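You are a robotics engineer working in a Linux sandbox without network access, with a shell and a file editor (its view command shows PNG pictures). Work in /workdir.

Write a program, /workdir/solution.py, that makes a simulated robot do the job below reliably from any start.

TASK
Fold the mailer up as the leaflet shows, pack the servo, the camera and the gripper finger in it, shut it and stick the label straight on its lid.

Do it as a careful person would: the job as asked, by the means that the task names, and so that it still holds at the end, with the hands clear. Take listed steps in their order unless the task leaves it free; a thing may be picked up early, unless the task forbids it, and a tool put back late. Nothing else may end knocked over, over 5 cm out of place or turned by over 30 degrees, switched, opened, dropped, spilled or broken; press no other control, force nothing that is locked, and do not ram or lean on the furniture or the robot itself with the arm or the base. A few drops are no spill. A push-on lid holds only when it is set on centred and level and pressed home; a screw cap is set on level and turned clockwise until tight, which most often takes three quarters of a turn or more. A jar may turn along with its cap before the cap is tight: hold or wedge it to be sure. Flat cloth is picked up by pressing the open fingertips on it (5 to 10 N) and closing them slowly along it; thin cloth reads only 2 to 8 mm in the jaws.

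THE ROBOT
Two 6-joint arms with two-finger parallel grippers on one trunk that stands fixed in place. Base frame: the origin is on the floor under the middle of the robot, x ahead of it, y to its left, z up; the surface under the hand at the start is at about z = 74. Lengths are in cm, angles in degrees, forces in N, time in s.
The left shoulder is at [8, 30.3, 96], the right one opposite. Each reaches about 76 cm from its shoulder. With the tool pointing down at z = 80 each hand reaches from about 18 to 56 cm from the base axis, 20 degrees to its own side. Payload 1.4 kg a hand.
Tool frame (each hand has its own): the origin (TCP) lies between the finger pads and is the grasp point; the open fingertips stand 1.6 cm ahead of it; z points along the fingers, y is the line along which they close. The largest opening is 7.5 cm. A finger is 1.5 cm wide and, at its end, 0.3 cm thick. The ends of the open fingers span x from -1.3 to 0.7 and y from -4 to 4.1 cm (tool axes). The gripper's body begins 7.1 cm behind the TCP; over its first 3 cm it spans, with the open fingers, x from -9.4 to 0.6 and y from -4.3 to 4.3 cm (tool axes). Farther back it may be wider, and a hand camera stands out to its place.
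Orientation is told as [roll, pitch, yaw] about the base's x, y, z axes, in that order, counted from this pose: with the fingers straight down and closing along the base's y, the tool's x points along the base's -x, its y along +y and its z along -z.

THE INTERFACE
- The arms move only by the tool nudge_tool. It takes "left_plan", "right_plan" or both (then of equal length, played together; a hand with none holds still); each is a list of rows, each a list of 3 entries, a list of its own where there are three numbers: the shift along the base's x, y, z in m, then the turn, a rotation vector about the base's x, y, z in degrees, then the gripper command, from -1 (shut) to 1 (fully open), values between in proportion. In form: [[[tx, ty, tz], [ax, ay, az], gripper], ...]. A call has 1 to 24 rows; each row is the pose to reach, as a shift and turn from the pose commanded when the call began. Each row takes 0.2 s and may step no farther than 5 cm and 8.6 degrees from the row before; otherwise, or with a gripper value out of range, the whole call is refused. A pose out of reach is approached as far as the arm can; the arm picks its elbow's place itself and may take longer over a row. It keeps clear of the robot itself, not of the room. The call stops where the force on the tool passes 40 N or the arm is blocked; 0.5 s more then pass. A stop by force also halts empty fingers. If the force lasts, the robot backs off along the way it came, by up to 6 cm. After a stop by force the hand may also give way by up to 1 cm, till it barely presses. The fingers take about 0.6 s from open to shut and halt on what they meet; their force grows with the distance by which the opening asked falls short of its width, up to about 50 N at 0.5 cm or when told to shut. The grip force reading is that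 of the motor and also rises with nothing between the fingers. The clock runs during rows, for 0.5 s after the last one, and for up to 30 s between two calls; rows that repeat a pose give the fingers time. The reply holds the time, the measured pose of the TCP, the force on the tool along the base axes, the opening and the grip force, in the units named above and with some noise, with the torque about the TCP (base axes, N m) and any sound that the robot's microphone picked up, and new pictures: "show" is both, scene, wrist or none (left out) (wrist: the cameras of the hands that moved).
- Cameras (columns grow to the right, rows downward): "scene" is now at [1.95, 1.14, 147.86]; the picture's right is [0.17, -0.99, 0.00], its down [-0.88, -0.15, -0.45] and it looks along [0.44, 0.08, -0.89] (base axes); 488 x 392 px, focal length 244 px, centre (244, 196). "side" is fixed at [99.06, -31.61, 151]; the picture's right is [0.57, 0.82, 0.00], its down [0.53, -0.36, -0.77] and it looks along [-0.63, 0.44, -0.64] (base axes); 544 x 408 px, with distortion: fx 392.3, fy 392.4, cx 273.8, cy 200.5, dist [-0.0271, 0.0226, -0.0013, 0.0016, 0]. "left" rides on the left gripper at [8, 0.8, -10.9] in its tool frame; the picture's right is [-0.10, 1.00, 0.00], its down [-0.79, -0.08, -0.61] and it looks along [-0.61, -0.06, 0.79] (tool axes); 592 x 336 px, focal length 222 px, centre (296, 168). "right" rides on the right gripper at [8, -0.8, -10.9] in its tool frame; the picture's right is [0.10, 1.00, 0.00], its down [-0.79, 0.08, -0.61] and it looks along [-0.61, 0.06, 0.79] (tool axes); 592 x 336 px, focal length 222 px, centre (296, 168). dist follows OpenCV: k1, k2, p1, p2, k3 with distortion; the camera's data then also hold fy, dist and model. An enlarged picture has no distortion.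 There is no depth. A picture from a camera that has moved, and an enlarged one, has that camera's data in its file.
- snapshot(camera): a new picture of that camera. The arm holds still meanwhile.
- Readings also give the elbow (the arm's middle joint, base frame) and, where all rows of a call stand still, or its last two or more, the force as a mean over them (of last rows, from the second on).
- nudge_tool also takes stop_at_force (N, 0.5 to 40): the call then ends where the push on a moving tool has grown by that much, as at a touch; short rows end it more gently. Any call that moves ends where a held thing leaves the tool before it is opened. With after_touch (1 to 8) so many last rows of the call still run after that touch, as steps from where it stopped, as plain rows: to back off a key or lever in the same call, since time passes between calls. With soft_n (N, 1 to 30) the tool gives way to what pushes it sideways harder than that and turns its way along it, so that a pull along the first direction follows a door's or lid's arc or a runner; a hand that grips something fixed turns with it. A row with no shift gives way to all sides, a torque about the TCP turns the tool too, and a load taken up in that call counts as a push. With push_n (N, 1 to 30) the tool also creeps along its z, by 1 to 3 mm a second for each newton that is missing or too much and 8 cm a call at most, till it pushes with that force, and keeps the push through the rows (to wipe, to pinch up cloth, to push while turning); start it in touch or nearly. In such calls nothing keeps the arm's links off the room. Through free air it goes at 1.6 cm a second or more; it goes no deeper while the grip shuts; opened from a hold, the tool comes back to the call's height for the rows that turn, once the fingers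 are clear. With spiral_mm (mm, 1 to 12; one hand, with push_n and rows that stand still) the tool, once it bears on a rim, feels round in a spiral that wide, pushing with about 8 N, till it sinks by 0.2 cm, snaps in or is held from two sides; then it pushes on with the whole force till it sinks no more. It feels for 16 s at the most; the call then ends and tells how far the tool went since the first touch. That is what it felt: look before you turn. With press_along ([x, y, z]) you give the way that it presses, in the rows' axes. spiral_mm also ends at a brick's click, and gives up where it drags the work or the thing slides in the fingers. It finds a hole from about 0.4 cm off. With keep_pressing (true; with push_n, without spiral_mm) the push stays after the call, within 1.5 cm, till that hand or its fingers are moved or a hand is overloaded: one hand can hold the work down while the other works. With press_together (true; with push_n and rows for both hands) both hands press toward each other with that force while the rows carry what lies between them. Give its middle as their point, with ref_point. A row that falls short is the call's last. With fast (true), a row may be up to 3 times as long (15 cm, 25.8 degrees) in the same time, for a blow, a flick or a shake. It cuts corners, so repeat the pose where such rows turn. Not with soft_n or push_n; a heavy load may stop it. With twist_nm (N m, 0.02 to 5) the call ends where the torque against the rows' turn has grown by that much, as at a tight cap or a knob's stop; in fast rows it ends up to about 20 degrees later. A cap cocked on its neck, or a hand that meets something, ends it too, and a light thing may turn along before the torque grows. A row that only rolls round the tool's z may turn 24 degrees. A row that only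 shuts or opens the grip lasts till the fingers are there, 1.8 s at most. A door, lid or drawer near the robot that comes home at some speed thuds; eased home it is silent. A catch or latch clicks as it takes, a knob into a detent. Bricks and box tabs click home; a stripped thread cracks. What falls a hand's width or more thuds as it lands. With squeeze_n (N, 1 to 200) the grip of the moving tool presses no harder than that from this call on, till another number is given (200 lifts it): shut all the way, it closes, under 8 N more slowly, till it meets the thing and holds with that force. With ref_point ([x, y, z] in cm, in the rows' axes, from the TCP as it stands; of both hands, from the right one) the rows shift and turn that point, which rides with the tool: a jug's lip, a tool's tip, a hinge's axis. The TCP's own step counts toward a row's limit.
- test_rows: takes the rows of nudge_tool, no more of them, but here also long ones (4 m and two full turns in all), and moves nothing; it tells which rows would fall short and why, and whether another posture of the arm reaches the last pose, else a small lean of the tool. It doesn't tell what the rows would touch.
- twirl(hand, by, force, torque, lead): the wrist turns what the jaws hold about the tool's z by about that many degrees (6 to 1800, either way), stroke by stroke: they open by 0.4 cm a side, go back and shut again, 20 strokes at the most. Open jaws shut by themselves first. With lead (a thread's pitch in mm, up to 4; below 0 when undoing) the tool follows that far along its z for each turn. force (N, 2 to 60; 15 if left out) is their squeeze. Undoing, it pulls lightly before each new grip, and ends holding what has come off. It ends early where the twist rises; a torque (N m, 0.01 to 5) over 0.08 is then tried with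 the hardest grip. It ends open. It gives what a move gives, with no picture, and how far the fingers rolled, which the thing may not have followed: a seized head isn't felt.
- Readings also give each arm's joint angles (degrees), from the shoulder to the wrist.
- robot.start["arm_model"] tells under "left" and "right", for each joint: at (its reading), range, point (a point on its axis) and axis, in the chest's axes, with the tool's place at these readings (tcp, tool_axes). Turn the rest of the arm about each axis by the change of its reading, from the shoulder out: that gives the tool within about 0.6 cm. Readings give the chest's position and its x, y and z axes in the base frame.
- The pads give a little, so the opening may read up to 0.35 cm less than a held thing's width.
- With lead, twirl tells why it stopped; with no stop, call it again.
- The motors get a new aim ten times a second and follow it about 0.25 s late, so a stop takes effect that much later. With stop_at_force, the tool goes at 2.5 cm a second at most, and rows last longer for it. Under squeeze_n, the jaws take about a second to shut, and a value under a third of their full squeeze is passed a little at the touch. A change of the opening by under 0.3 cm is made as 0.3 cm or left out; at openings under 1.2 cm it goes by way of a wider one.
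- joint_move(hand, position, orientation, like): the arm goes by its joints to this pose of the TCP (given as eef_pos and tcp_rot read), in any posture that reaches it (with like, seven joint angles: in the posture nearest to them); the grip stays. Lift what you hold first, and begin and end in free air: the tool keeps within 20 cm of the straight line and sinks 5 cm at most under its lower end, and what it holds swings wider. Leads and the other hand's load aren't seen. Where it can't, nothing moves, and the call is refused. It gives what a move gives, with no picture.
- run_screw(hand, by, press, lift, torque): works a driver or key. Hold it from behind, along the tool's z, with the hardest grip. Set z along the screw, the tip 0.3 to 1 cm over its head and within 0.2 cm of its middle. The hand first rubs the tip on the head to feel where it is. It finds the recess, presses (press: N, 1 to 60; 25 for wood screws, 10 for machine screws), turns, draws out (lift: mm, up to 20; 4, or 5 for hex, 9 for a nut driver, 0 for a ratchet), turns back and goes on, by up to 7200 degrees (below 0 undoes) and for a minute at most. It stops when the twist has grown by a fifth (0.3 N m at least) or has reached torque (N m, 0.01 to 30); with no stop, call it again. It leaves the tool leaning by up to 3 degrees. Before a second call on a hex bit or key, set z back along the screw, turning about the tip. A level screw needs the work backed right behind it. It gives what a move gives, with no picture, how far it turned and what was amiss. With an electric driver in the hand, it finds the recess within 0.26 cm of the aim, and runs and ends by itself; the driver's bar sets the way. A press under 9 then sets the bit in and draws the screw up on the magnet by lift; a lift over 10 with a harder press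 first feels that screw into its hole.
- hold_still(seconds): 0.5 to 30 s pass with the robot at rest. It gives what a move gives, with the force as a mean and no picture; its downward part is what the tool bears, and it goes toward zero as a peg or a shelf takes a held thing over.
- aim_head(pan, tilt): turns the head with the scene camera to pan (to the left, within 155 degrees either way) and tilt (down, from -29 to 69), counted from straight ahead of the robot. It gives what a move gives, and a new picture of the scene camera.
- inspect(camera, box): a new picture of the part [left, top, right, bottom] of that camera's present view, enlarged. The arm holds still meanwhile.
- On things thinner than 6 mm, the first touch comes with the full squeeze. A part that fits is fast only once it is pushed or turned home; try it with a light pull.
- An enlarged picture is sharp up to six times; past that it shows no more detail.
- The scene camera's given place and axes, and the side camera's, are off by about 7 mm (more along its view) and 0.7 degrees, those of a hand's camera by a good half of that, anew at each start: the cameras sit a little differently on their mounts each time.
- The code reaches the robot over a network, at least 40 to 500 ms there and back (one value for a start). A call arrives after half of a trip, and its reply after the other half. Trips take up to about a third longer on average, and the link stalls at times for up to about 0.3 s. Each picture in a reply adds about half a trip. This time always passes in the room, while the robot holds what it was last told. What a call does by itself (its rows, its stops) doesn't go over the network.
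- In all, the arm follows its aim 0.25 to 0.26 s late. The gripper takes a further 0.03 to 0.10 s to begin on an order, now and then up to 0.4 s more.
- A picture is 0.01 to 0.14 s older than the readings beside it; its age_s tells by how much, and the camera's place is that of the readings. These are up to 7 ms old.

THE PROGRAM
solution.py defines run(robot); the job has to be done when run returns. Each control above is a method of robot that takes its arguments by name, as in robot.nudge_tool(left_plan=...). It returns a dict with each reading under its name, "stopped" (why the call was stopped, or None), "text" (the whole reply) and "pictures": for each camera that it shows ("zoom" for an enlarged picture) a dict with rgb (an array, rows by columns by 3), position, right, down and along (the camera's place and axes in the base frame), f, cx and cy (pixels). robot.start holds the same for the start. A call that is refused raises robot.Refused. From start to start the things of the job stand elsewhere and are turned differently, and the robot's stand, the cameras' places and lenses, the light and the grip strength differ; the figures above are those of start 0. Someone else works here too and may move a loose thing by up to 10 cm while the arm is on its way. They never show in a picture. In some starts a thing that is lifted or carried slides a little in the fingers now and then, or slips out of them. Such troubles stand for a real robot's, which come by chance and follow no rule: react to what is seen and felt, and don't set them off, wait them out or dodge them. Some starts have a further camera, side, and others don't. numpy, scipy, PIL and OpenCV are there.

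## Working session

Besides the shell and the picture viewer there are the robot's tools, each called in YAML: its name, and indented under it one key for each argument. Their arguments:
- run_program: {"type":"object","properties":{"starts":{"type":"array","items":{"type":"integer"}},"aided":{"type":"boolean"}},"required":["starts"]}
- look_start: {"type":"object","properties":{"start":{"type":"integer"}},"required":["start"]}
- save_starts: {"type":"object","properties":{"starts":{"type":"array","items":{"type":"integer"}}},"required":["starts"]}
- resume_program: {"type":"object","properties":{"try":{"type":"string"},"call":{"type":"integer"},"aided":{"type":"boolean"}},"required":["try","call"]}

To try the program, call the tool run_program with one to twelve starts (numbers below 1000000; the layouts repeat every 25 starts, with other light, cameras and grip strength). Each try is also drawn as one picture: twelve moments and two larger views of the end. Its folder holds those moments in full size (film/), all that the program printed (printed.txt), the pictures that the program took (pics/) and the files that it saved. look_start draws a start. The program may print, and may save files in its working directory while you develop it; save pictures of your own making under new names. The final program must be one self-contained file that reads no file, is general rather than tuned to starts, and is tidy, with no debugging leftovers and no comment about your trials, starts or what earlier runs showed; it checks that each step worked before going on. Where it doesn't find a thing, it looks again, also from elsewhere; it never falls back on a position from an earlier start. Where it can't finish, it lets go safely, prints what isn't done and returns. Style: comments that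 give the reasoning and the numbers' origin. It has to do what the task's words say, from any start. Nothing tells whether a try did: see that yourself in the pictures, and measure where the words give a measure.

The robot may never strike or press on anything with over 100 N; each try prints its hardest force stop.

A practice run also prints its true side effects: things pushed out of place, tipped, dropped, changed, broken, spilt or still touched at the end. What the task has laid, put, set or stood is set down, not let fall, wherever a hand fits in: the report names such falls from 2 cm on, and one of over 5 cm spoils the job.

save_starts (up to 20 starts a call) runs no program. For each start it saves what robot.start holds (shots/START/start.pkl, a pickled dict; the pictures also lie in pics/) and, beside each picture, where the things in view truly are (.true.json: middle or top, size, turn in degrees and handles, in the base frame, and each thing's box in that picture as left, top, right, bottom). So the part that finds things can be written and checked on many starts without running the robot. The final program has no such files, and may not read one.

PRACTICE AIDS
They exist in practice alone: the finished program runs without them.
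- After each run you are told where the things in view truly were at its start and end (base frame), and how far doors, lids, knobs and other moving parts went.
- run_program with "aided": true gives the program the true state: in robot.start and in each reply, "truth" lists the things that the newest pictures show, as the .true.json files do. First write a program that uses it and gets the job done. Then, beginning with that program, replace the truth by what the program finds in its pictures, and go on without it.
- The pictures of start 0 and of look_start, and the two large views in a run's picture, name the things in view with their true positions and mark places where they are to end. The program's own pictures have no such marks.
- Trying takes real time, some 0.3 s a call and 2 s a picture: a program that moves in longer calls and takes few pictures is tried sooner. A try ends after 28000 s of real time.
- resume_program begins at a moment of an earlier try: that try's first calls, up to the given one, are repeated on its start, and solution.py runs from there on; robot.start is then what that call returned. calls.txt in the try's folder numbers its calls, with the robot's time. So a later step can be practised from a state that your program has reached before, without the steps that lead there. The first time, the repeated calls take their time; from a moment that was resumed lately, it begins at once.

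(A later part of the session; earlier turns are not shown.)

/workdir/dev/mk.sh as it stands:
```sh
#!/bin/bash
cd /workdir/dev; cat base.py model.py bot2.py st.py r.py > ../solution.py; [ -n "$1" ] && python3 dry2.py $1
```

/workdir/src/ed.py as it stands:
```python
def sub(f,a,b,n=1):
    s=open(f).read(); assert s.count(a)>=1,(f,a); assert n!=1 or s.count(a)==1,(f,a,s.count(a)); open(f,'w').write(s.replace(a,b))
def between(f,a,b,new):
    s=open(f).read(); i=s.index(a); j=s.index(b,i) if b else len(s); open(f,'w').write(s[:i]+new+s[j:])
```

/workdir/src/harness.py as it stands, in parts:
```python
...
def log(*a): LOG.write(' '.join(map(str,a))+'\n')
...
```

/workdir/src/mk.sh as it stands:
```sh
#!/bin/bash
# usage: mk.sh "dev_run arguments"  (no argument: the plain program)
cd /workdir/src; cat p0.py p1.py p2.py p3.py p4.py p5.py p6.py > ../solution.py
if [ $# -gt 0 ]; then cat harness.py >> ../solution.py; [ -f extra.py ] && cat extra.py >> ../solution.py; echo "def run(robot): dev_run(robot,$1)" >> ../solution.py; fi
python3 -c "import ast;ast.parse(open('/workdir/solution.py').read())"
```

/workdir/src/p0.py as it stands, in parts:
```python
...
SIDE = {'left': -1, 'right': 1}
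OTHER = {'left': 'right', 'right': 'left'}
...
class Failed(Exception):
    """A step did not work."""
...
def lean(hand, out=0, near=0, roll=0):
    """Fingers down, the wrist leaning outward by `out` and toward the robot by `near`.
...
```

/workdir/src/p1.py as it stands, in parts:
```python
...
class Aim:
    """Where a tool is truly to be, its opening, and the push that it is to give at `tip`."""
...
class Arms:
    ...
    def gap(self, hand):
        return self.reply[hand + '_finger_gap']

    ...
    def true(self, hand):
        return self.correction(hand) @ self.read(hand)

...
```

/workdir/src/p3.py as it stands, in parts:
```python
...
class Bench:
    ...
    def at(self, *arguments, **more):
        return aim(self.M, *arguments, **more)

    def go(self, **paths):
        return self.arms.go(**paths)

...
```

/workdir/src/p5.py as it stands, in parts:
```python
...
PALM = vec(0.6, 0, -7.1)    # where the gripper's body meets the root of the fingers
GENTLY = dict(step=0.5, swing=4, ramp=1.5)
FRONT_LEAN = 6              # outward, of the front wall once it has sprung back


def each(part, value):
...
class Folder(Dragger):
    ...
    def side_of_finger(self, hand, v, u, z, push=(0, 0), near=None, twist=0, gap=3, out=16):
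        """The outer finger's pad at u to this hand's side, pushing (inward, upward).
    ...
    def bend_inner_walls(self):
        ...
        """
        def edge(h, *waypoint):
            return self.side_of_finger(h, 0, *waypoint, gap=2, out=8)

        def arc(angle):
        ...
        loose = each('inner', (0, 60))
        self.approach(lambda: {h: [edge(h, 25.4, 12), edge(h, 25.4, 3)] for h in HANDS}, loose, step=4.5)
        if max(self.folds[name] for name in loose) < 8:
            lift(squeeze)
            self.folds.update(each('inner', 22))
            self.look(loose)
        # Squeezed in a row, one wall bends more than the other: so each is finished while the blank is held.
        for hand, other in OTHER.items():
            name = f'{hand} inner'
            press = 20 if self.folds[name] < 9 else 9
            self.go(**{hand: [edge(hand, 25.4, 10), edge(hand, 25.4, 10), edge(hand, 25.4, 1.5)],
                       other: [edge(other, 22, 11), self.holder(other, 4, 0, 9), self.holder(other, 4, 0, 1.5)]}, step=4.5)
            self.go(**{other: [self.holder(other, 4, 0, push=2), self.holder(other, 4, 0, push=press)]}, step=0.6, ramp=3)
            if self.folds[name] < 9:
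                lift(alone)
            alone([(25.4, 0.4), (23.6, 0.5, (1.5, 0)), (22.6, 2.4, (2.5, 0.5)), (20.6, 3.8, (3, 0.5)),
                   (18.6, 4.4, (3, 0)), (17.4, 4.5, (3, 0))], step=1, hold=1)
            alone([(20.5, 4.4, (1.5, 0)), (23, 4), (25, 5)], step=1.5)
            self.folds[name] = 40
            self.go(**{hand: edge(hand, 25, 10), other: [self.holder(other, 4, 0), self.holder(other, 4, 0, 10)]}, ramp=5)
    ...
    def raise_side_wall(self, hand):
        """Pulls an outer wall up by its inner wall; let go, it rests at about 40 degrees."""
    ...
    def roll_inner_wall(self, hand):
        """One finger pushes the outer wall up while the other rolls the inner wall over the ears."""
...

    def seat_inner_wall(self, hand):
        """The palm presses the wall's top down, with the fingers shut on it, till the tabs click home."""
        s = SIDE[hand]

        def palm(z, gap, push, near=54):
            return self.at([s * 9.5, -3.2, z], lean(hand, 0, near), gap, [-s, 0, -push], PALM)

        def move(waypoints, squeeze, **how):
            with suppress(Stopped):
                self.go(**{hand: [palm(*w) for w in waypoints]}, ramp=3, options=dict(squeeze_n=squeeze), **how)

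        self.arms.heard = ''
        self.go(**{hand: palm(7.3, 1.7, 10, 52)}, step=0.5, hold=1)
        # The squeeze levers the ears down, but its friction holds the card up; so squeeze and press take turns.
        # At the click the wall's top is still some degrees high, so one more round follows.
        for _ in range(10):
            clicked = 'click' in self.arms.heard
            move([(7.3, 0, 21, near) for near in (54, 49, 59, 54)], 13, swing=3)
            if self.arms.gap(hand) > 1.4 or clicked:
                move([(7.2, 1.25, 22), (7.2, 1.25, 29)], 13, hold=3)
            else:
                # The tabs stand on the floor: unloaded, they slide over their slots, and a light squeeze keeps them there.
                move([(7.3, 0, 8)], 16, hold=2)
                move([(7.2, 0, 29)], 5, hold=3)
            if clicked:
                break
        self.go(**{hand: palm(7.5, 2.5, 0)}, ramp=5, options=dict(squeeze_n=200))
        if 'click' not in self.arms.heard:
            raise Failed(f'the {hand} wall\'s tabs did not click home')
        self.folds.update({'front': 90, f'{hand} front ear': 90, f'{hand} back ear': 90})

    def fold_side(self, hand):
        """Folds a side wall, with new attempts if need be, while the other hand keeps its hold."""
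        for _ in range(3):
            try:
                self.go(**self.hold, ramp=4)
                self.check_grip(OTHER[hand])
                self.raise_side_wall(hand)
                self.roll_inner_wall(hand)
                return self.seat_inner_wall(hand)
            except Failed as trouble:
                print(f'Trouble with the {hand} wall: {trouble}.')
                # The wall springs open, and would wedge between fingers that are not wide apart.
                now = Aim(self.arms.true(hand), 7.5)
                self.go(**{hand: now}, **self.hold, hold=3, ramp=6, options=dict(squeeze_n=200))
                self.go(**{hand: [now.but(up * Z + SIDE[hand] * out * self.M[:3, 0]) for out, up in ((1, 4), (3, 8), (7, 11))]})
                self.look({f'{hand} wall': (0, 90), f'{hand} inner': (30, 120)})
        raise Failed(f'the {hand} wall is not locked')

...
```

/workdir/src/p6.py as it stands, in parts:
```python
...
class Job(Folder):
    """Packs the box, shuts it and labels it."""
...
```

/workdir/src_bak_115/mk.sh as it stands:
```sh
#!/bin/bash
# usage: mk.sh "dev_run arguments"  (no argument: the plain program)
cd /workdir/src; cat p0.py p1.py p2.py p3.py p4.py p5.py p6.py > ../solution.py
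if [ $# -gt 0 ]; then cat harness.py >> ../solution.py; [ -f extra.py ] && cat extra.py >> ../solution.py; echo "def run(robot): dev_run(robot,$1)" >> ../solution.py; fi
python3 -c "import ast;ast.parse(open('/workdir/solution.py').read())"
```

```bash
cd /workdir/src; python3 - <<'E'
from ed import *
between('p5.py','''    def seat_inner_wall(self, hand):''','''    def fold_side(self, hand):''','''    def seat_inner_wall(self, hand):
        """The palm presses the wall's top down, with the fingers shut on it, till the tabs click home."""
        s = SIDE[hand]

        def palm(z, gap, push, outward=-1, near=54):
            return self.at([s * 9.5, -3.2, z], lean(hand, 0, near), gap, [s * outward, 0, -push], PALM)

        def move(waypoints, squeeze, **how):
            with suppress(Stopped):
                self.go(**{hand: [palm(*w) for w in waypoints]}, ramp=3, options=dict(squeeze_n=squeeze), **how)

        def rock(outward=-1):
            move([(7.3, 0, 21, outward, near) for near in (54, 49, 59, 54)], 13, swing=3)

        def press_open():
            move([(7.2, 1.25, 22), (7.2, 1.25, 29)], 13, hold=3)

        self.arms.heard = ''
        self.go(**{hand: palm(7.3, 1.7, 10, 0, 52)}, step=0.5, hold=1)
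        # The squeeze brings the tabs over their slots, but its friction holds the card up; so squeeze and
        # press take turns. A push outward takes the outer finger off the wall that cannot sink.
        for outward in SIDE_PUSHES:
            rock(outward)
            if self.arms.gap(hand) > 1.4:
                press_open()
            else:
                move([(7.3, 0, 8, outward)], 16, hold=2)
                move([(7.2, 0, 29, outward)], 5, hold=3)
            if 'click' in self.arms.heard:
                # At the click the wall's top is still some degrees high.
                rock()
                press_open()
                break
        self.go(**{hand: palm(7.5, 2.5, 0, 0)}, ramp=5, options=dict(squeeze_n=200))
        if 'click' not in self.arms.heard:
            raise Failed(f'the {hand} wall\\'s tabs did not click home')
        self.folds.update({'front': 90, f'{hand} front ear': 90, f'{hand} back ear': 90})

''')
sub('p5.py',"FRONT_LEAN = 6              # outward, of the front wall once it has sprung back\n","FRONT_LEAN = 6              # outward, of the front wall once it has sprung back\nSIDE_PUSHES = (4, 4, 4, 4, 6, 6, -1, -4)\n")
E
sed -i 's/self.go(\*\*{hand: palm(7.3, 1.7, 10, 0, 52)}/self.go(**{hand: palm(7.3, 1.7, 10, -1, 52)}/; s/palm(7.5, 2.5, 0, 0)/palm(7.5, 2.5, 0)/' p5.py
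grep -n "def seat_inner_wall" -A42 p5.py | head -50; cat ed.py
cat > extra.py <<'E'
def fine(job,tag):
    T=PROXY.truth; g=lambda n:T.get('mailer '+n,{}).get('now',0)
    s=HAND
    log('    ',tag,' '.join(f"{k}={g(n):.1f}" for k,n in (('F','front wall'),('B','back wall'),('o',s+' outer wall'),('t',s+' wall top'),('i',s+' inner wall'),('fe',s+' front ear'),('be',s+' back ear'))))
HAND='right'
def seat_test(self):
    hand=HAND
    self.go(**self.hold, ramp=4); self.raise_side_wall(hand); self.roll_inner_wall(hand)
    g=Job.go
    def gg(s,**k):
        try: return g(s,**k)
        finally: fine(s,'')
    Job.go=gg
    self.seat_inner_wall(hand)
E
./mk.sh "resume=[('115_start237',(9,1),'seat_test')],tries=1"; grep "=== 9,1" ../runs/115_start237/log.txt
```

```text
406:    def seat_inner_wall(self, hand):
407-        """The palm presses the wall's top down, with the fingers shut on it, till the tabs click home."""
408-        s = SIDE[hand]
409-
410-        def palm(z, gap, push, outward=-1, near=54):
411-            return self.at([s * 9.5, -3.2, z], lean(hand, 0, near), gap, [s * outward, 0, -push], PALM)
412-
413-        def move(waypoints, squeeze, **how):
414-            with suppress(Stopped):
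415-                self.go(**{hand: [palm(*w) for w in waypoints]}, ramp=3, options=dict(squeeze_n=squeeze), **how)
416-
417-        def rock(outward=-1):
418-            move([(7.3, 0, 21, outward, near) for near in (54, 49, 59, 54)], 13, swing=3)
419-
420-        def press_open():
421-            move([(7.2, 1.25, 22), (7.2, 1.25, 29)], 13, hold=3)
422-
423-        self.arms.heard = ''
424-        self.go(**{hand: palm(7.3, 1.7, 10, -1, 52)}, step=0.5, hold=1)
425-        # The squeeze brings the tabs over their slots, but its friction holds the card up; so squeeze and
426-        # press take turns. A push outward takes the outer finger off the wall that cannot sink.
427-        for outward in SIDE_PUSHES:
428-            rock(outward)
429-            if self.arms.gap(hand) > 1.4:
430-                press_open()
431-            else:
432-                move([(7.3, 0, 8, outward)], 16, hold=2)
433-                move([(7.2, 0, 29, outward)], 5, hold=3)
434-            if 'click' in self.arms.heard:
435-                # At the click the wall's top is still some degrees high.
436-                rock()
437-                press_open()
438-                break
439-        self.go(**{hand: palm(7.5, 2.5, 0)}, ramp=5, options=dict(squeeze_n=200))
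440-        if 'click' not in self.arms.heard:
441-            raise Failed(f'the {hand} wall\'s tabs did not click home')
442-        self.folds.update({'front': 90, f'{hand} front ear': 90, f'{hand} back ear': 90})
443-
444-    def fold_side(self, hand):
445-        """Folds a side wall, with new attempts if need be, while the other hand keeps its hold."""
446-        for _ in range(3):
447-            try:
448-                self.go(**self.hold, ramp=4)
def sub(f,a,b,n=1):
    s=open(f).read(); assert s.count(a)>=1,(f,a); assert n!=1 or s.count(a)==1,(f,a,s.count(a)); open(f,'w').write(s.replace(a,b))
def between(f,a,b,new):
    s=open(f).read(); i=s.index(a); j=s.index(b,i) if b else len(s); open(f,'w').write(s[:i]+new+s[j:])
=== 9,1 folding the right side call 197 t 428 00:16:55
```

resume_program:
  try: "115_start237"
  call: 197
  aided: true

```text
start 237: the program ran to its end; ended at 532 s after 51 calls; force stops 0; side effects: spares box left back ear is still touched; picture: runs/117_start237/film.png
truly, at the start (base frame, cm): mailer middle [39.2, -10.4, 74.1], turned 25.0 degrees; servo middle [50.3, 18.3, 74.9], turned 139.0 degrees; mailer inside top [39.0, -10.0, 74.3], turned 25.0 degrees; camera middle [34.7, 35.3, 74.9], turned 63.0 degrees; gripper finger middle [49.8, 35.0, 74.9], turned -145.0 degrees; label middle [54.2, -39.6, 81.5], turned -71.0 degrees; mailer left outer wall middle [27.2, -16.1, 74.1], turned to -0.0 degrees (shut 90.0, open 0.0); mailer left back ear middle [24.1, -7.1, 74.1], turned to 0.0 degrees (shut 90.0, open 0.0); mailer back wall middle [35.1, -1.7, 74.1], turned to -0.0 degrees (shut 90.0, open 0.0); mailer left wall top middle [23.9, -17.7, 74.1], turned to -0.0 degrees (shut 90.0,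 open 0.0); mailer left front ear middle [32.2, -24.1, 74.1], turned to -0.0 degrees (shut 90.0, open 0.0); mailer left inner wall middle [20.5, -19.3, 74.1], turned to -0.0 degrees (shut 90.0, open 0.0); mailer front wall middle [43.3, -19.0, 74.1], turned to 0.0 degrees (shut 90.0, open 0.0); mailer left lid wing middle [20.9, 1.9, 74.1], turned to 0.0 degrees (shut 90.0, open 0.0); mailer lid middle [31.0, 6.7, 74.1], turned to -0.0 degrees (shut 90.0, open 0.0); mailer right back ear middle [46.2, 3.4, 74.1], turned to 0.0 degrees (shut 90.0, open 0.0)
truly, at the end (base frame, cm): mailer middle [38.7, -2.3, 74.2], turned -92.0 degrees; servo middle [51.7, 24.5, 74.9], turned -180.0 degrees; mailer inside top [39.1, -2.3, 74.3], turned -92.0 degrees; camera middle [34.7, 35.3, 74.9], turned 63.0 degrees; gripper finger middle [49.8, 35.0, 74.9], turned -145.0 degrees; label middle [54.2, -39.6, 81.5], turned -71.0 degrees; mailer right back ear middle [41.7, -11.9, 77.4], turned to 89.6 degrees (shut 90.0, open 0.0); mailer left back ear middle [42.3, 7.0, 77.5], turned to 90.4 degrees (shut 90.0, open 0.0); mailer right inner wall middle [38.4, -11.5, 77.6], turned to 89.0 degrees (shut 90.0, open 0.0); mailer right outer wall middle [38.4, -12.2, 77.6], turned to 89.6 degrees (shut 90.0, open 0.0); mailer right wall top middle [38.4, -11.8, 81.0], turned to 90.4 degrees (shut 90.0, open 0.0); mailer left front ear middle [35.5, 7.2, 77.6], turned to 91.7 degrees (shut 90.0, open 0.0); mailer left outer wall middle [39.1, 10.9, 74.3], turned to 0.4 degrees (shut 90.0, open 0.0); mailer right front ear middle [34.9, -11.7, 77.5], turned to 89.5 degrees (shut 90.0, open 0.0); mailer left wall top middle [39.2, 14.7, 74.3], turned to 0.8 degrees (shut 90.0, open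 0.0); mailer back wall middle [44.8, -2.5, 77.6], turned to 90.8 degrees (shut 90.0, open 0.0)
truly, parts that move: mailer left outer wall turns from 90 (shut) to 0 (open) degrees: -0 at the start, -0 to 1.6 on the way, 0.4 at the end; mailer left back ear turns from 90 (shut) to 0 (open) degrees: 0 at the start, 0 to 91.9 on the way, 90.4 at the end; mailer back wall turns from 90 (shut) to 0 (open) degrees: -0 at the start, -0 to 91.3 on the way, 90.8 at the end; mailer left wall top turns from 90 (shut) to 0 (open) degrees: -0 at the start, -0 to 0.9 on the way, 0.8 at the end; mailer left front ear turns from 90 (shut) to 0 (open) degrees: -0 at the start, -0 to 92.1 on the way, 91.7 at the end; mailer left inner wall turns from 90 (shut) to 0 (open) degrees: -0 at the start, -0 to 37.4 on the way, 37.3 at the end; mailer front wall turns from 90 (shut) to 0 (open) degrees: 0 at the start, 0 to 82.8 on the way, 82.8 at the end; mailer left lid wing turns from 90 (shut) to 0 (open) degrees: 0 at the start, 0 to 0.3 on the way, 0.3 at the end
```

```bash
cd /workdir; sed -n '/--- seat/,$p' runs/117_start237/log.txt | cut -c1-200
```

```text
--- seat_inner_wall right
221   r[9.5,-3.7,7.7] e[0,-0.5,0.4] F[1,-8,22] g1.73  Ri=118 Rt=51 
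      F=82.8 B=91.3 o=90.0 t=51.3 i=118.5 fe=89.6 be=90.0
222   r[9.9,-3.7,7.4] e[0.4,-0.5,0.1] F[0,-6,21] g0.94  Ri=110 Rt=70 
      F=82.8 B=91.3 o=89.9 t=69.9 i=110.1 fe=89.6 be=89.6
223   r[9.9,-3.4,7.6] e[0.4,-0.2,0.3] F[-2,-6,12] g0.94  
      F=82.8 B=91.3 o=90.0 t=69.1 i=110.9 fe=89.6 be=89.6
224   r[10.1,-4.0,6.8] e[0.6,-0.8,-0.4] F[-2,-5,28] g0.94  
      F=82.8 B=91.3 o=90.0 t=69.4 i=110.6 fe=89.6 be=89.6
225   r[9.9,-3.4,7.4] e[0.4,-0.2,0.1] F[-1,-4,18] g0.94  
      F=82.8 B=91.3 o=89.9 t=70.1 i=109.9 fe=89.6 be=89.6
226   r[9.9,-3.1,7.7] e[0.4,0.1,0.4] F[-1,-4,10] g0.90  
      F=82.8 B=91.3 o=90.0 t=69.4 i=110.6 fe=89.6 be=89.6
227   r[10.1,-3.7,6.8] e[0.6,-0.5,-0.4] F[-1,-4,26] g0.94  
      F=82.8 B=91.3 o=90.0 t=69.5 i=110.5 fe=89.6 be=89.6
228   r[9.8,-3.2,7.4] e[0.3,0,0.1] F[0,-2,17] g0.94  
      F=82.8 B=91.3 o=89.9 t=69.9 i=110.1 fe=89.6 be=89.6
229   r[9.8,-2.9,7.7] e[0.3,0.3,0.4] F[-1,-3,6] g0.90  
      F=82.8 B=91.3 o=90.0 t=69.3 i=110.7 fe=89.6 be=89.6
230   r[10,-3.5,6.8] e[0.5,-0.3,-0.4] F[-2,-2,25] g0.94  
      F=82.8 B=91.3 o=90.0 t=69.1 i=110.9 fe=89.6 be=89.6
231   r[9.9,-3.1,7.3] e[0.4,0.1,0] F[-3,0,14] g0.94  
      F=82.8 B=91.3 o=89.9 t=69.8 i=110.2 fe=89.6 be=89.6
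232   r[9.8,-2.8,7.6] e[0.3,0.4,0.3] F[-2,-2,8] g0.90  
      F=82.8 B=91.3 o=90.0 t=69.0 i=111.0 fe=89.6 be=89.6
233   r[10,-3.3,6.9] e[0.5,-0.1,-0.3] F[-2,-1,23] g0.94  
      F=82.8 B=91.3 o=90.0 t=69.0 i=111.0 fe=89.6 be=89.6
236   r[9.9,5.1,3.6] e[0,0,0] F[0,0,1] g0.90  MAI(38.9,-2.0,0.2,-92) stopped in row 11 (right hand): the arm was blocked; the commanded pose is now the measured one
      F=82.8 B=91.3 o=90.1 t=68.0 i=112.0 fe=89.7 be=89.7
237   r[9.8,-2.6,7.6] e[0.3,0.6,0.3] F[-1,0,8] g0.90  
      F=82.8 B=91.3 o=90.1 t=67.9 i=112.1 fe=89.7 be=89.7
240   r[9.8,5.1,3.6] e[0,0,0] F[1,0,3] g0.94  stopped in row 11 (right hand): the arm was blocked; the commanded pose is now the measured one
      F=82.8 B=91.3 o=90.0 t=68.5 i=111.5 fe=89.6 be=89.6
241   r[10,-2.9,7.2] e[0.5,0.3,-0.1] F[-2,2,15] g0.94  Ri=106 Rt=75 
      F=82.8 B=91.3 o=90.1 t=74.7 i=105.5 fe=89.9 be=89.7
242   r[9.9,-2.5,7.6] e[0.4,0.7,0.3] F[-3,1,7] g0.90  
      F=82.8 B=91.3 o=90.0 t=74.7 i=105.5 fe=89.6 be=89.6
245   r[9.9,5.1,3.4] e[0,0,0] F[0,0,4] g0.94  Ri=100 Rt=80 heard: click, click stopped in row 11 (right hand): the arm was blocked; the commanded pose is now the measured one
      F=82.8 B=91.3 o=89.8 t=80.1 i=100.2 fe=89.6 be=89.6
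246   r[9.7,-2.9,7.2] e[0.2,0.3,-0.1] F[-1,3,12] g0.94  Ri=90 Rt=90 
      F=82.8 B=91.3 o=90.0 t=90.3 i=90.1 fe=89.6 be=89.6
247   r[9.7,-3.2,6.9] e[0.2,0,-0.3] F[0,1,24] g1.22  
      F=82.8 B=91.3 o=90.3 t=90.3 i=90.0 fe=90.1 be=90.0
248   r[9.3,-2.7,7.7] e[-0.2,0.5,0.2] F[-1,0,-1] g2.56  
      F=82.8 B=90.8 o=89.6 t=90.4 i=89.0 fe=89.5 be=89.6
=== end 01:27:37
```

```bash
cd /workdir/src; python3 - <<'E'
from ed import *
between('p5.py','''    def seat_inner_wall(self, hand):''','''    def fold_side(self, hand):''','''    def seat_inner_wall(self, hand):
        """The palm presses the wall's top down, with the fingers shut on it, till the tabs click home."""
        s, other = SIDE[hand], OTHER[hand]

        def palm(z, gap, push, near=54):
            return self.at([s * 9.5, -3.2, z], lean(hand, 0, near), gap, [-s, 0, -push], PALM)

        def move(waypoints, squeeze, **how):
            with suppress(Stopped):
                self.go(**{hand: [palm(*w) for w in waypoints]}, ramp=3, options=dict(squeeze_n=squeeze), **how)

        def rock():
            # The other hand yields: what it forces on the box binds the inner wall between fingers and back wall.
            self.go(**{other: Aim(self.arms.true(other), 0)}, ramp=6)
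            move([(7.3, 0, 21, near) for near in (54, 49, 59, 54)], 13, swing=3)

        def press_open():
            move([(7.2, 1.25, 22), (7.2, 1.25, 29)], 13, hold=3)

        self.arms.heard = ''
        self.go(**{hand: palm(7.3, 1.7, 10, 52)}, step=0.5, hold=1)
        # The squeeze brings the tabs over their slots, but its friction holds the card up; so squeeze and press take turns.
        for _ in range(8):
            rock()
            if self.arms.gap(hand) > 1.4:
                press_open()
            else:
                move([(7.3, 0, 8)], 16, hold=2)
                move([(7.2, 0, 29)], 5, hold=3)
            if 'click' in self.arms.heard:
                # At the click the wall's top is still some degrees high.
                rock()
                press_open()
                break
        self.go(**{hand: palm(7.5, 2.5, 0)}, ramp=5, options=dict(squeeze_n=200))
        if 'click' not in self.arms.heard:
            raise Failed(f'the {hand} wall\\'s tabs did not click home')
        self.folds.update({'front': 90, f'{hand} front ear': 90, f'{hand} back ear': 90})

''')
sub('p5.py',"SIDE_PUSHES = (4, 4, 4, 4, 6, 6, -1, -4)\n","")
E
./mk.sh "resume=[('115_start237',(9,1),'seat_test')],tries=1"
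```

```text
(no output)
```

resume_program:
  try: "115_start237"
  call: 197
  aided: true

```text
start 237: the program ran to its end; ended at 513 s after 44 calls; force stops 0; side effects: spares box left back ear is still touched; picture: runs/118_start237/film.png
truly, at the start (base frame, cm): mailer middle [39.2, -10.4, 74.1], turned 25.0 degrees; servo middle [50.3, 18.3, 74.9], turned 139.0 degrees; mailer inside top [39.0, -10.0, 74.3], turned 25.0 degrees; camera middle [34.7, 35.3, 74.9], turned 63.0 degrees; gripper finger middle [49.8, 35.0, 74.9], turned -145.0 degrees; label middle [54.2, -39.6, 81.5], turned -71.0 degrees; mailer left outer wall middle [27.2, -16.1, 74.1], turned to -0.0 degrees (shut 90.0, open 0.0); mailer left back ear middle [24.1, -7.1, 74.1], turned to 0.0 degrees (shut 90.0, open 0.0); mailer back wall middle [35.1, -1.7, 74.1], turned to -0.0 degrees (shut 90.0, open 0.0); mailer left wall top middle [23.9, -17.7, 74.1], turned to -0.0 degrees (shut 90.0, open 0.0); mailer left front ear middle [32.2, -24.1, 74.1], turned to -0.0 degrees (shut 90.0, open 0.0); mailer left inner wall middle [20.5, -19.3, 74.1], turned to -0.0 degrees (shut 90.0, open 0.0); mailer front wall middle [43.3, -19.0, 74.1], turned to 0.0 degrees (shut 90.0, open 0.0); mailer left lid wing middle [20.9, 1.9, 74.1], turned to 0.0 degrees (shut 90.0, open 0.0); mailer lid middle [31.0, 6.7, 74.1], turned to -0.0 degrees (shut 90.0, open 0.0); mailer right back ear middle [46.2, 3.4, 74.1], turned to 0.0 degrees (shut 90.0, open 0.0)
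truly, at the end (base frame, cm): mailer middle [38.3, -1.8, 74.3], turned -88.0 degrees; servo middle [51.7, 24.5, 74.9], turned -180.0 degrees; mailer inside top [38.7, -1.8, 74.5], turned -88.0 degrees; camera middle [34.7, 35.3, 74.9], turned 63.0 degrees; gripper finger middle [49.8, 35.0, 74.9], turned -145.0 degrees; label middle [54.2, -39.6, 81.5], turned -71.0 degrees; mailer right back ear middle [42.0, -11.2, 77.4], turned to 89.6 degrees (shut 90.0, open 0.0); mailer left back ear middle [41.3, 7.8, 77.7], turned to 88.7 degrees (shut 90.0, open 0.0); mailer right inner wall middle [38.6, -11.0, 77.6], turned to 88.2 degrees (shut 90.0, open 0.0); mailer right outer wall middle [38.7, -11.7, 77.6], turned to 89.6 degrees (shut 90.0, open 0.0); mailer right wall top middle [38.7, -11.4, 81.0], turned to 91.2 degrees (shut 90.0, open 0.0); mailer left front ear middle [34.4, 7.5, 77.8], turned to 89.8 degrees (shut 90.0, open 0.0); mailer left outer wall middle [37.8, 11.4, 74.6], turned to 0.5 degrees (shut 90.0, open 0.0); mailer right front ear middle [35.1, -11.5, 77.5], turned to 89.5 degrees (shut 90.0, open 0.0); mailer left wall top middle [37.6, 15.2, 74.7], turned to 0.8 degrees (shut 90.0, open 0.0); mailer back wall middle [44.4, -1.6, 77.7], turned to 90.4 degrees (shut 90.0, open 0.0)
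truly, parts that move: mailer left outer wall turns from 90 (shut) to 0 (open) degrees: -0 at the start, -0 to 1.5 on the way, 0.5 at the end; mailer left back ear turns from 90 (shut) to 0 (open) degrees: 0 at the start, 0 to 91.8 on the way, 88.7 at the end; mailer back wall turns from 90 (shut) to 0 (open) degrees: -0 at the start, -0 to 91.1 on the way, 90.4 at the end; mailer left wall top turns from 90 (shut) to 0 (open) degrees: -0 at the start, -0 to 0.9 on the way, 0.8 at the end; mailer left front ear turns from 90 (shut) to 0 (open) degrees: -0 at the start, -0 to 92.1 on the way, 89.8 at the end; mailer left inner wall turns from 90 (shut) to 0 (open) degrees: -0 at the start, -0 to 37.4 on the way, 37.3 at the end; mailer front wall turns from 90 (shut) to 0 (open) degrees: 0 at the start, 0 to 82.8 on the way, 82.8 at the end; mailer left lid wing turns from 90 (shut) to 0 (open) degrees: 0 at the start, 0 to 0.3 on the way, 0.3 at the end
```

```bash
cd /workdir; sed -n '/--- seat/,$p' runs/118_start237/log.txt | cut -c1-200
```

```text
--- seat_inner_wall right
221   r[9.3,-3.3,7.8] e[-0.2,-0.1,0.5] F[2,-5,18] g1.69  Ri=123 Rt=46 
      F=82.8 B=90.8 o=90.3 t=45.5 i=123.4 fe=89.9 be=91.0
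222   l[-10.1,3.2,3.1] e[-0.1,0.3,0.4] F[0,0,4] g0.22  
      F=82.8 B=90.8 o=90.3 t=46.1 i=122.8 fe=89.9 be=91.0
223   r[9.6,-3.4,7.5] e[0.1,-0.2,0.2] F[1,-1,19] g0.86  Ri=114 Rt=66 
      F=82.8 B=90.8 o=90.1 t=65.7 i=114.2 fe=89.7 be=89.7
224   r[9.5,-3.2,7.7] e[0,0,0.4] F[2,-2,13] g0.86  
      F=82.8 B=90.8 o=90.2 t=65.7 i=114.1 fe=89.8 be=89.7
225   r[9.8,-3.7,6.9] e[0.3,-0.5,-0.3] F[2,-2,27] g0.86  
      F=82.8 B=90.8 o=90.2 t=65.9 i=114.0 fe=89.8 be=89.7
226   l[-10.2,3.1,3.2] e[0,0,0.1] F[1,3,0] g0.22  
      F=82.8 B=90.8 o=90.2 t=66.0 i=113.9 fe=89.8 be=89.7
227   r[9.5,-3.4,7.4] e[0,-0.2,0.1] F[0,0,18] g0.90  Ri=107 Rt=73 
      F=82.8 B=90.8 o=90.1 t=72.8 i=107.3 fe=89.9 be=89.7
228   r[9.4,-3.2,7.7] e[-0.1,0,0.4] F[2,-2,10] g0.90  
      F=82.8 B=90.8 o=90.1 t=72.8 i=107.3 fe=89.7 be=89.7
229   r[9.7,-3.8,6.8] e[0.2,-0.6,-0.4] F[2,-3,25] g0.90  MAI(38.6,-1.8,0.2,-90) 
      F=82.8 B=90.8 o=90.3 t=72.9 i=107.3 fe=89.9 be=89.9
230   l[-10.4,2.8,3.3] e[0.1,-0.1,0] F[2,2,0] g0.22  
      F=82.8 B=90.8 o=90.3 t=72.9 i=107.2 fe=89.9 be=89.9
231   r[9.4,-3.4,7.3] e[-0.1,-0.2,0] F[1,0,17] g0.90  Ri=102 Rt=78 
      F=82.8 B=90.8 o=90.0 t=78.4 i=101.9 fe=90.0 be=89.6
232   r[9.4,-3.1,7.6] e[-0.1,0.1,0.3] F[2,-1,9] g0.90  
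      F=82.8 B=90.8 o=90.1 t=78.4 i=101.9 fe=89.7 be=89.7
233   r[9.6,-3.7,6.8] e[0.1,-0.5,-0.4] F[2,-1,25] g0.90  
      F=82.8 B=90.8 o=90.3 t=78.4 i=101.9 fe=89.9 be=89.8
234   l[-10.5,2.6,3.4] e[0,0,0] F[1,2,0] g0.22  
      F=82.8 B=90.8 o=90.3 t=78.4 i=101.9 fe=89.9 be=89.8
235   r[9.4,-3.4,7.3] e[-0.1,-0.2,0] F[1,0,15] g0.94  Ri=99 Rt=81 heard: click, click
      F=82.8 B=90.8 o=90.4 t=81.1 i=99.2 fe=90.0 be=90.0
236   r[9.3,-3.1,7.6] e[-0.2,0.1,0.3] F[2,-1,8] g0.94  
      F=82.8 B=90.8 o=90.3 t=81.1 i=99.2 fe=90.0 be=89.9
237   r[9.6,-3.7,6.8] e[0.1,-0.5,-0.4] F[2,-2,25] g0.94  
      F=82.8 B=90.8 o=90.3 t=81.2 i=99.2 fe=90.0 be=90.0
238   l[-10.6,2.4,3.5] e[0,0,0] F[1,3,0] g0.22  
      F=82.8 B=90.8 o=90.3 t=81.2 i=99.2 fe=90.0 be=90.0
239   r[9.3,-3.3,7.3] e[-0.2,-0.1,0] F[2,1,18] g0.94  MAI(38.3,-1.6,0.3,-88,t1) 
      F=82.8 B=90.8 o=90.3 t=82.4 i=98.0 fe=89.9 be=89.9
240   r[9.5,-3.6,6.8] e[0,-0.4,-0.4] F[0,0,26] g1.22  Ri=89 Rt=91 
      F=82.8 B=90.8 o=89.6 t=91.4 i=89.0 fe=89.5 be=89.6
241   r[8.9,-3.0,7.7] e[-0.6,0.2,0.2] F[-1,0,0] g2.52  
      F=82.8 B=90.4 o=89.6 t=91.2 i=88.2 fe=89.5 be=89.6
=== end 01:34:38
```

```bash
cd /workdir/src; python3 - <<'E'
from ed import *
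sub('p5.py','''            # The other hand yields: what it forces on the box binds the inner wall between fingers and back wall.
            self.go(**{other: Aim(self.arms.true(other), 0)}, ramp=6)
''','')
sub('p5.py','''        for _ in range(8):
            rock()''','''        for _ in range(10):
            rock()''')
sub('p5.py','''                press_open()
                break
''','''                press_open()
                break
            # The other hand yields, since what it forces on the box may bind the inner wall.
            self.go(**{other: Aim(self.arms.true(other), 0)}, ramp=6)
''')
E
cd ..; awk '/=== 3,0/,/=== 4,0/' runs/115_start227/log.txt | cut -c1-210; for d in runs/115_*; do echo $d $(awk '/=== 3,0/,/=== 4,0/' $d/log.txt | grep -E "LOOK" | sed 's/.*{/{/' | tr '\n' ' '); done
```

```text
=== 3,0 bending the inner walls call 89 t 194 00:06:09
90   l[-25.4,-0.1,2.8] e[0,-0.1,-0.2] F[0,0,2] g1.98 r[25.2,-0.3,2.9] e[-0.2,-0.3,-0.2] F[1,0,0] g2.01  
91 LOOK [ 46.5   2.3 -82.6] err [-0.4 -0.3  0.4] n 248  {'Li': 0, 'Ri': 0}
92   l[-25.4,-0.2,1.1] e[0,-0.2,-0.1] F[0,-1,0] g1.98 r[25.2,-0.2,1.2] e[-0.2,-0.2,-0.1] F[0,-3,1] g2.01  
93   l[-25.4,-0.2,0.1] e[0,-0.2,0.1] F[-1,-2,4] g1.98 r[25.3,-0.6,0.1] e[-0.1,-0.6,0.1] F[1,-3,5] g2.01  
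94   l[-23.3,0,0.2] e[0.3,0,0.2] F[-11,-1,3] g2.04 r[23.5,-0.3,0.2] e[-0.1,-0.3,0.1] F[11,0,4] g2.10  
95   l[-23.0,0,2.5] e[0.2,0,0.1] F[-11,0,1] g2.07 r[23.1,-0.3,2.4] e[-0.1,-0.3,-0.1] F[12,2,1] g2.10  Li=10 Lt=9 Rt=9 Ri=9 
96   l[-22.8,-0.5,2.7] e[0.4,-0.5,0.3] F[-11,-3,3] g2.04 r[23.1,1.2,2.9] e[-0.1,1.2,0.4] F[11,3,3] g2.10  MAI(47.0,3.1,0.1,-88) Ri=12 
97   l[-20.9,-0.2,5.4] e[0.3,-0.2,0.2] F[-9,0,6] g2.04 r[18.8,1.0,6.6] e[-2.4,1.0,1.3] F[5,1,10] g2.01 a[2,4,1]  Li=41 Rt=5 Ri=72 
98   l[-25.1,-0.3,3.8] e[0.3,-0.3,-0.2] F[0,-2,0] g1.98 r[25.2,0.1,4.1] e[-0.2,0.1,0] F[0,3,0] g2.01  MAI(47.1,-0.1,0.2,-88) Li=15 Lt=-1 Rt=-1 Ri=40 
99 LOOK [ 46.7  -0.4 -87.9] err [-0.4 -0.3  0.1] n 244 moved {'Li': 14, 'Ri': 39}
100   l[-25.2,-0.2,1.5] e[0.2,-0.2,0] F[-1,1,1] g1.98 r[3.9,0,1.4] e[-0.1,0,-0.1] F[0,-1,1] g00  
101   r[4.0,-0.2,0.2] e[0,-0.2,0] F[0,2,12] g00  
102   l[-17.3,0,4.9] e[0.1,0,0.4] F[-3,-2,1] g1.98 r[3.8,-0.3,0.3] e[-0.2,-0.3,0] F[2,1,11] g00  Li=81 Lt=10 
103   l[-24.9,-0.4,4.8] e[0.1,-0.4,-0.2] F[1,0,0] g1.98 r[3.9,-0.3,0.2] e[-0.1,-0.3,0] F[2,-2,10] g00  Li=40 Lt=1 
104   l[-24.9,-0.2,10] e[0.1,-0.2,0] F[0,0,0] g1.98 r[3.8,-0.1,9.9] e[-0.2,-0.1,-0.1] F[0,0,-2] g00  
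105   l[-4.1,-0.5,1.4] e[-0.1,-0.5,-0.1] F[1,1,0] g00 r[25.5,-0.1,1.2] e[0.1,-0.1,-0.4] F[0,0,1] g2.01  
106   l[-4.1,-0.7,0.2] e[-0.1,-0.7,-0.1] F[-2,-2,12] g00  
107   l[-4.0,-0.6,0.3] e[0,-0.6,0] F[-2,0,12] g00 r[17.3,0,4.7] e[-0.1,0,0.2] F[3,-2,0] g1.98  Ro=19 Rt=11 Ri=99 
108   l[-4.2,-0.6,0.3] e[-0.2,-0.6,0] F[-2,-1,11] g00 r[25.1,-0.2,4.8] e[0.1,-0.2,-0.2] F[0,0,-1] g2.01  Ro=5 Rt=1 Ri=51 
109   l[-3.8,-0.1,9.8] e[0.2,-0.1,-0.2] F[0,-1,-1] g00 r[25.0,0.2,10] e[0,0.2,0] F[0,0,-1] g2.01  
110 LOOK [ 46.7  -0.5 -87.9] err [-0.4 -0.3  0.1] n 185  {'Li': 41, 'Ri': 56}
=== 4,0 raising the front wall call 110 t 246 00:08:13
runs/115_start222 {'Li': 0, 'Ri': 0} {'Li': 17, 'Ri': 25} {'Li': 43, 'Ri': 54}
runs/115_start227 {'Li': 0, 'Ri': 0} {'Li': 14, 'Ri': 39} {'Li': 41, 'Ri': 56}
runs/115_start228 {'Li': 0, 'Ri': 0} {'Li': 22, 'Ri': 18} {'Li': 41, 'Ri': 42}
runs/115_start233 {'Li': 0, 'Ri': 0} {'Li': 14, 'Ri': 30} {'Li': 42, 'Ri': 54}
runs/115_start237 {'Li': 0, 'Ri': 0} {'Li': 18, 'Ri': 23} {'Li': 40, 'Ri': 36}
runs/115_start239 {'Li': 0, 'Ri': 0} {'Li': 19, 'Ri': 18} {'Li': 40, 'Ri': 37}
runs/115_start241 {'Li': 0, 'Ri': 0} {'Li': 10, 'Ri': 35} {'Li': 39, 'Ri': 52}
runs/115_start250 {'Li': 0, 'Ri': 0} {'Li': 17, 'Ri': 16} {'Li': 42, 'Ri': 55}
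runs/115_start256 {'Li': 0, 'Ri': 0} {'Li': 33, 'Ri': 16} {'Li': 56, 'Ri': 39}
runs/115_start269 {'Li': 0, 'Ri': 0} {'Li': 12, 'Ri': 46} {'Li': 37, 'Ri': 54}
runs/115_start296 {'Li': 0, 'Ri': 0} {'Li': 20, 'Ri': 19} {'Li': 38, 'Ri': 36}
runs/115_start311 {'Li': 0, 'Ri': 0} {'Li': 17, 'Ri': 18} {'Li': 36, 'Ri': 37}
```

```bash
cd /workdir/src; python3 - <<'E'
from ed import *
sub('p5.py','''        def edge(h, *waypoint):
            return self.side_of_finger(h, 0, *waypoint, gap=2, out=8)
''','''        def edge(h, u, *more):
            # Once a wall is up, the inner finger would get behind it too, and bend it too far; so the fingers shut.
            shut = self.folds[f'{h} inner'] > 12
            return self.side_of_finger(h, 0, u + 0.3 * shut, *more, gap=2 * (not shut), out=8)
''')
sub('p5.py','''            name = f'{hand} inner'
            press = 20 if''','''            name = f'{hand} inner'
            if self.folds[name] > 34:
                continue
            press = 20 if''')
E
sed -n '/def bend_inner_walls/,/def front_edge/p' p5.py; grep -n "def likeliest_folds" -A22 p2.py; grep -n "def fit_mailer" -A30 p2.py
```

```text
    def bend_inner_walls(self):
        """Squeezes the blank between its two ends, so that friction lifts them, and bends them to 40 degrees.

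        The hard squeeze also keeps the crease beside theirs straight. While both ends are held,
        at 21 degrees, the blank is set on its place.
        """
        def edge(h, u, *more):
            # Once a wall is up, the inner finger would get behind it too, and bend it too far; so the fingers shut.
            shut = self.folds[f'{h} inner'] > 12
            return self.side_of_finger(h, 0, u + 0.3 * shut, *more, gap=2 * (not shut), out=8)

        def arc(angle):
            across = min(3.5, angle / 8)
            push = 11 * cos(angle) + across * sin(angle), -11 * sin(angle) + across * cos(angle)
            return 17 + 6.6 * cos(angle), 6.8 * sin(angle), push

        def lift(move):
            move([(25.4, 1.2)])
            move([(25.4, 0, (0, -2.5))], step=0.4)
            move([(23.9, 0, (2, -2.5)), (23.6, 0, (11, -2))], step=0.5, ramp=1.5)
            move(map(arc, range(3, 22, 3)), step=0.5)
            if move is squeeze:
                self.M = self.work
                move([arc(21)], step=1, swing=2)
            move(map(arc, (24, 27, 30, 34, 38, 42, 46, 50)), step=0.5)
            move([(22.3, 4.6, (2, 0)), (25.4, 4)], step=1)

        def alone(waypoints, **how):
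            self.against(hand, [edge(hand, *w) for w in waypoints], self.holder(other, 4, 0, push=press), **how)

        squeeze = partial(self.both, edge)
        loose = each('inner', (0, 60))
        self.approach(lambda: {h: [edge(h, 25.4, 12), edge(h, 25.4, 3)] for h in HANDS}, loose, step=4.5)
        if max(self.folds[name] for name in loose) < 8:
            lift(squeeze)
            self.folds.update(each('inner', 22))
            self.look(loose)
        # Squeezed in a row, one wall bends more than the other: so each is finished while the blank is held.
        for hand, other in OTHER.items():
            name = f'{hand} inner'
            if self.folds[name] > 34:
                continue
            press = 20 if self.folds[name] < 9 else 9
            self.go(**{hand: [edge(hand, 25.4, 10), edge(hand, 25.4, 10), edge(hand, 25.4, 1.5)],
                       other: [edge(other, 22, 11), self.holder(other, 4, 0, 9), self.holder(other, 4, 0, 1.5)]}, step=4.5)
            self.go(**{other: [self.holder(other, 4, 0, push=2), self.holder(other, 4, 0, push=press)]}, step=0.6, ramp=3)
            if self.folds[name] < 9:
                lift(alone)
            alone([(25.4, 0.4), (23.6, 0.5, (1.5, 0)), (22.6, 2.4, (2.5, 0.5)), (20.6, 3.8, (3, 0.5)),
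                   (18.6, 4.4, (3, 0)), (17.4, 4.5, (3, 0))], step=1, hold=1)
            alone([(20.5, 4.4, (1.5, 0)), (23, 4), (25, 5)], step=1.5)
            self.folds[name] = 40
            self.go(**{hand: edge(hand, 25, 10), other: [self.holder(other, 4, 0), self.holder(other, 4, 0, 10)]}, ramp=5)
        self.look(loose)
        self.check_bent(26, *loose)

    def front_edge(self, reach, z, push=(0, 0), out=0, twist=0, gap=3):
257:def likeliest_folds(view, M, folds, loose):
258-    """Scans the loose creases (name: lowest, highest) for the angles whose outline fits best.
259-
260-    Where card hides behind card several angles fit alike: then the expected one stays.
261-    """
262-    colour = view.colours()
263-    area = (norm(view.T[:3, 3] - M[:3, 3]) / view.f) ** 2    # of a pixel, in square cm
264-    weights = area * (colour['card'].astype(np.float32) - colour['table'])
265-    expected = [folds.get(name, 0) for name in loose]
266-
267-    def score(angles):
268-        covered = np.vdot(view.silhouette(folded(M, {**folds, **dict(zip(loose, angles))})), weights)
269-        return covered - 0.04 * np.abs(np.subtract(angles, expected)).sum()
270-
271-    choices = [[angle, *range(low, high + 1, 6)] for angle, (low, high) in zip(expected, loose.values())]
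272-    return {**folds, **dict(zip(loose, max(itertools.product(*choices), key=score)))}
273-
274-
275-def fit_mailer(view, M, folds, loose=(), reaches=(12, 6, 3, 2.5)):
276-    """Fits the floor's place, and the creases named in `loose`, to the outline.
277-
278-    Gives the frame, all creases and the number of outline points that agree to a pixel.
279-    """
275:def fit_mailer(view, M, folds, loose=(), reaches=(12, 6, 3, 2.5)):
276-    """Fits the floor's place, and the creases named in `loose`, to the outline.
277-
278-    Gives the frame, all creases and the number of outline points that agree to a pixel.
279-    """
280-    spread = vec(1.5, 1.5, 5, *[3] * len(loose))
281-
282-    def state(x):
283-        bends = {name: folds.get(name, 0) + more for name, more in zip(loose, x[3:])}
284-        return flat(*(place(M) + x[:3])), {**folds, **bends}
285-
286-    def errors(x):
287-        return np.r_[view.edge_errors(edges, folded(*state(x))), x / spread]
288-
289-    x = np.zeros(len(spread))
290-    for reach in reaches:
291-        edges = view.card_edges(folded(*state(x)), reach)
292-        x = least_squares(errors, x, loss='cauchy', f_scale=max(0.6, reach / 4), x_scale=spread, max_nfev=12).x
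293-    return *state(x), int((np.abs(errors(x)[:-len(x)]) < 1).sum())
294-
295-
296-def nudged(x):
297-    return pose(x[:3], from_rotvec(x[3:]))
298-
299-
300-def fit_robot(models, scene, shots, touches, M):
301-    """Fits the arms, the cameras' mounts and the blank to pictures of the flat blank.
302-
303-    shots holds (hand, joint angles, tool pose as read, opening, view). The open fingertips
304-    in these pictures tie each hand's camera to its tool. touches holds (hand, joint angles,
305-    tool pose as read) with the fingertips on the blank. Gives the arms, the mounts, the
```

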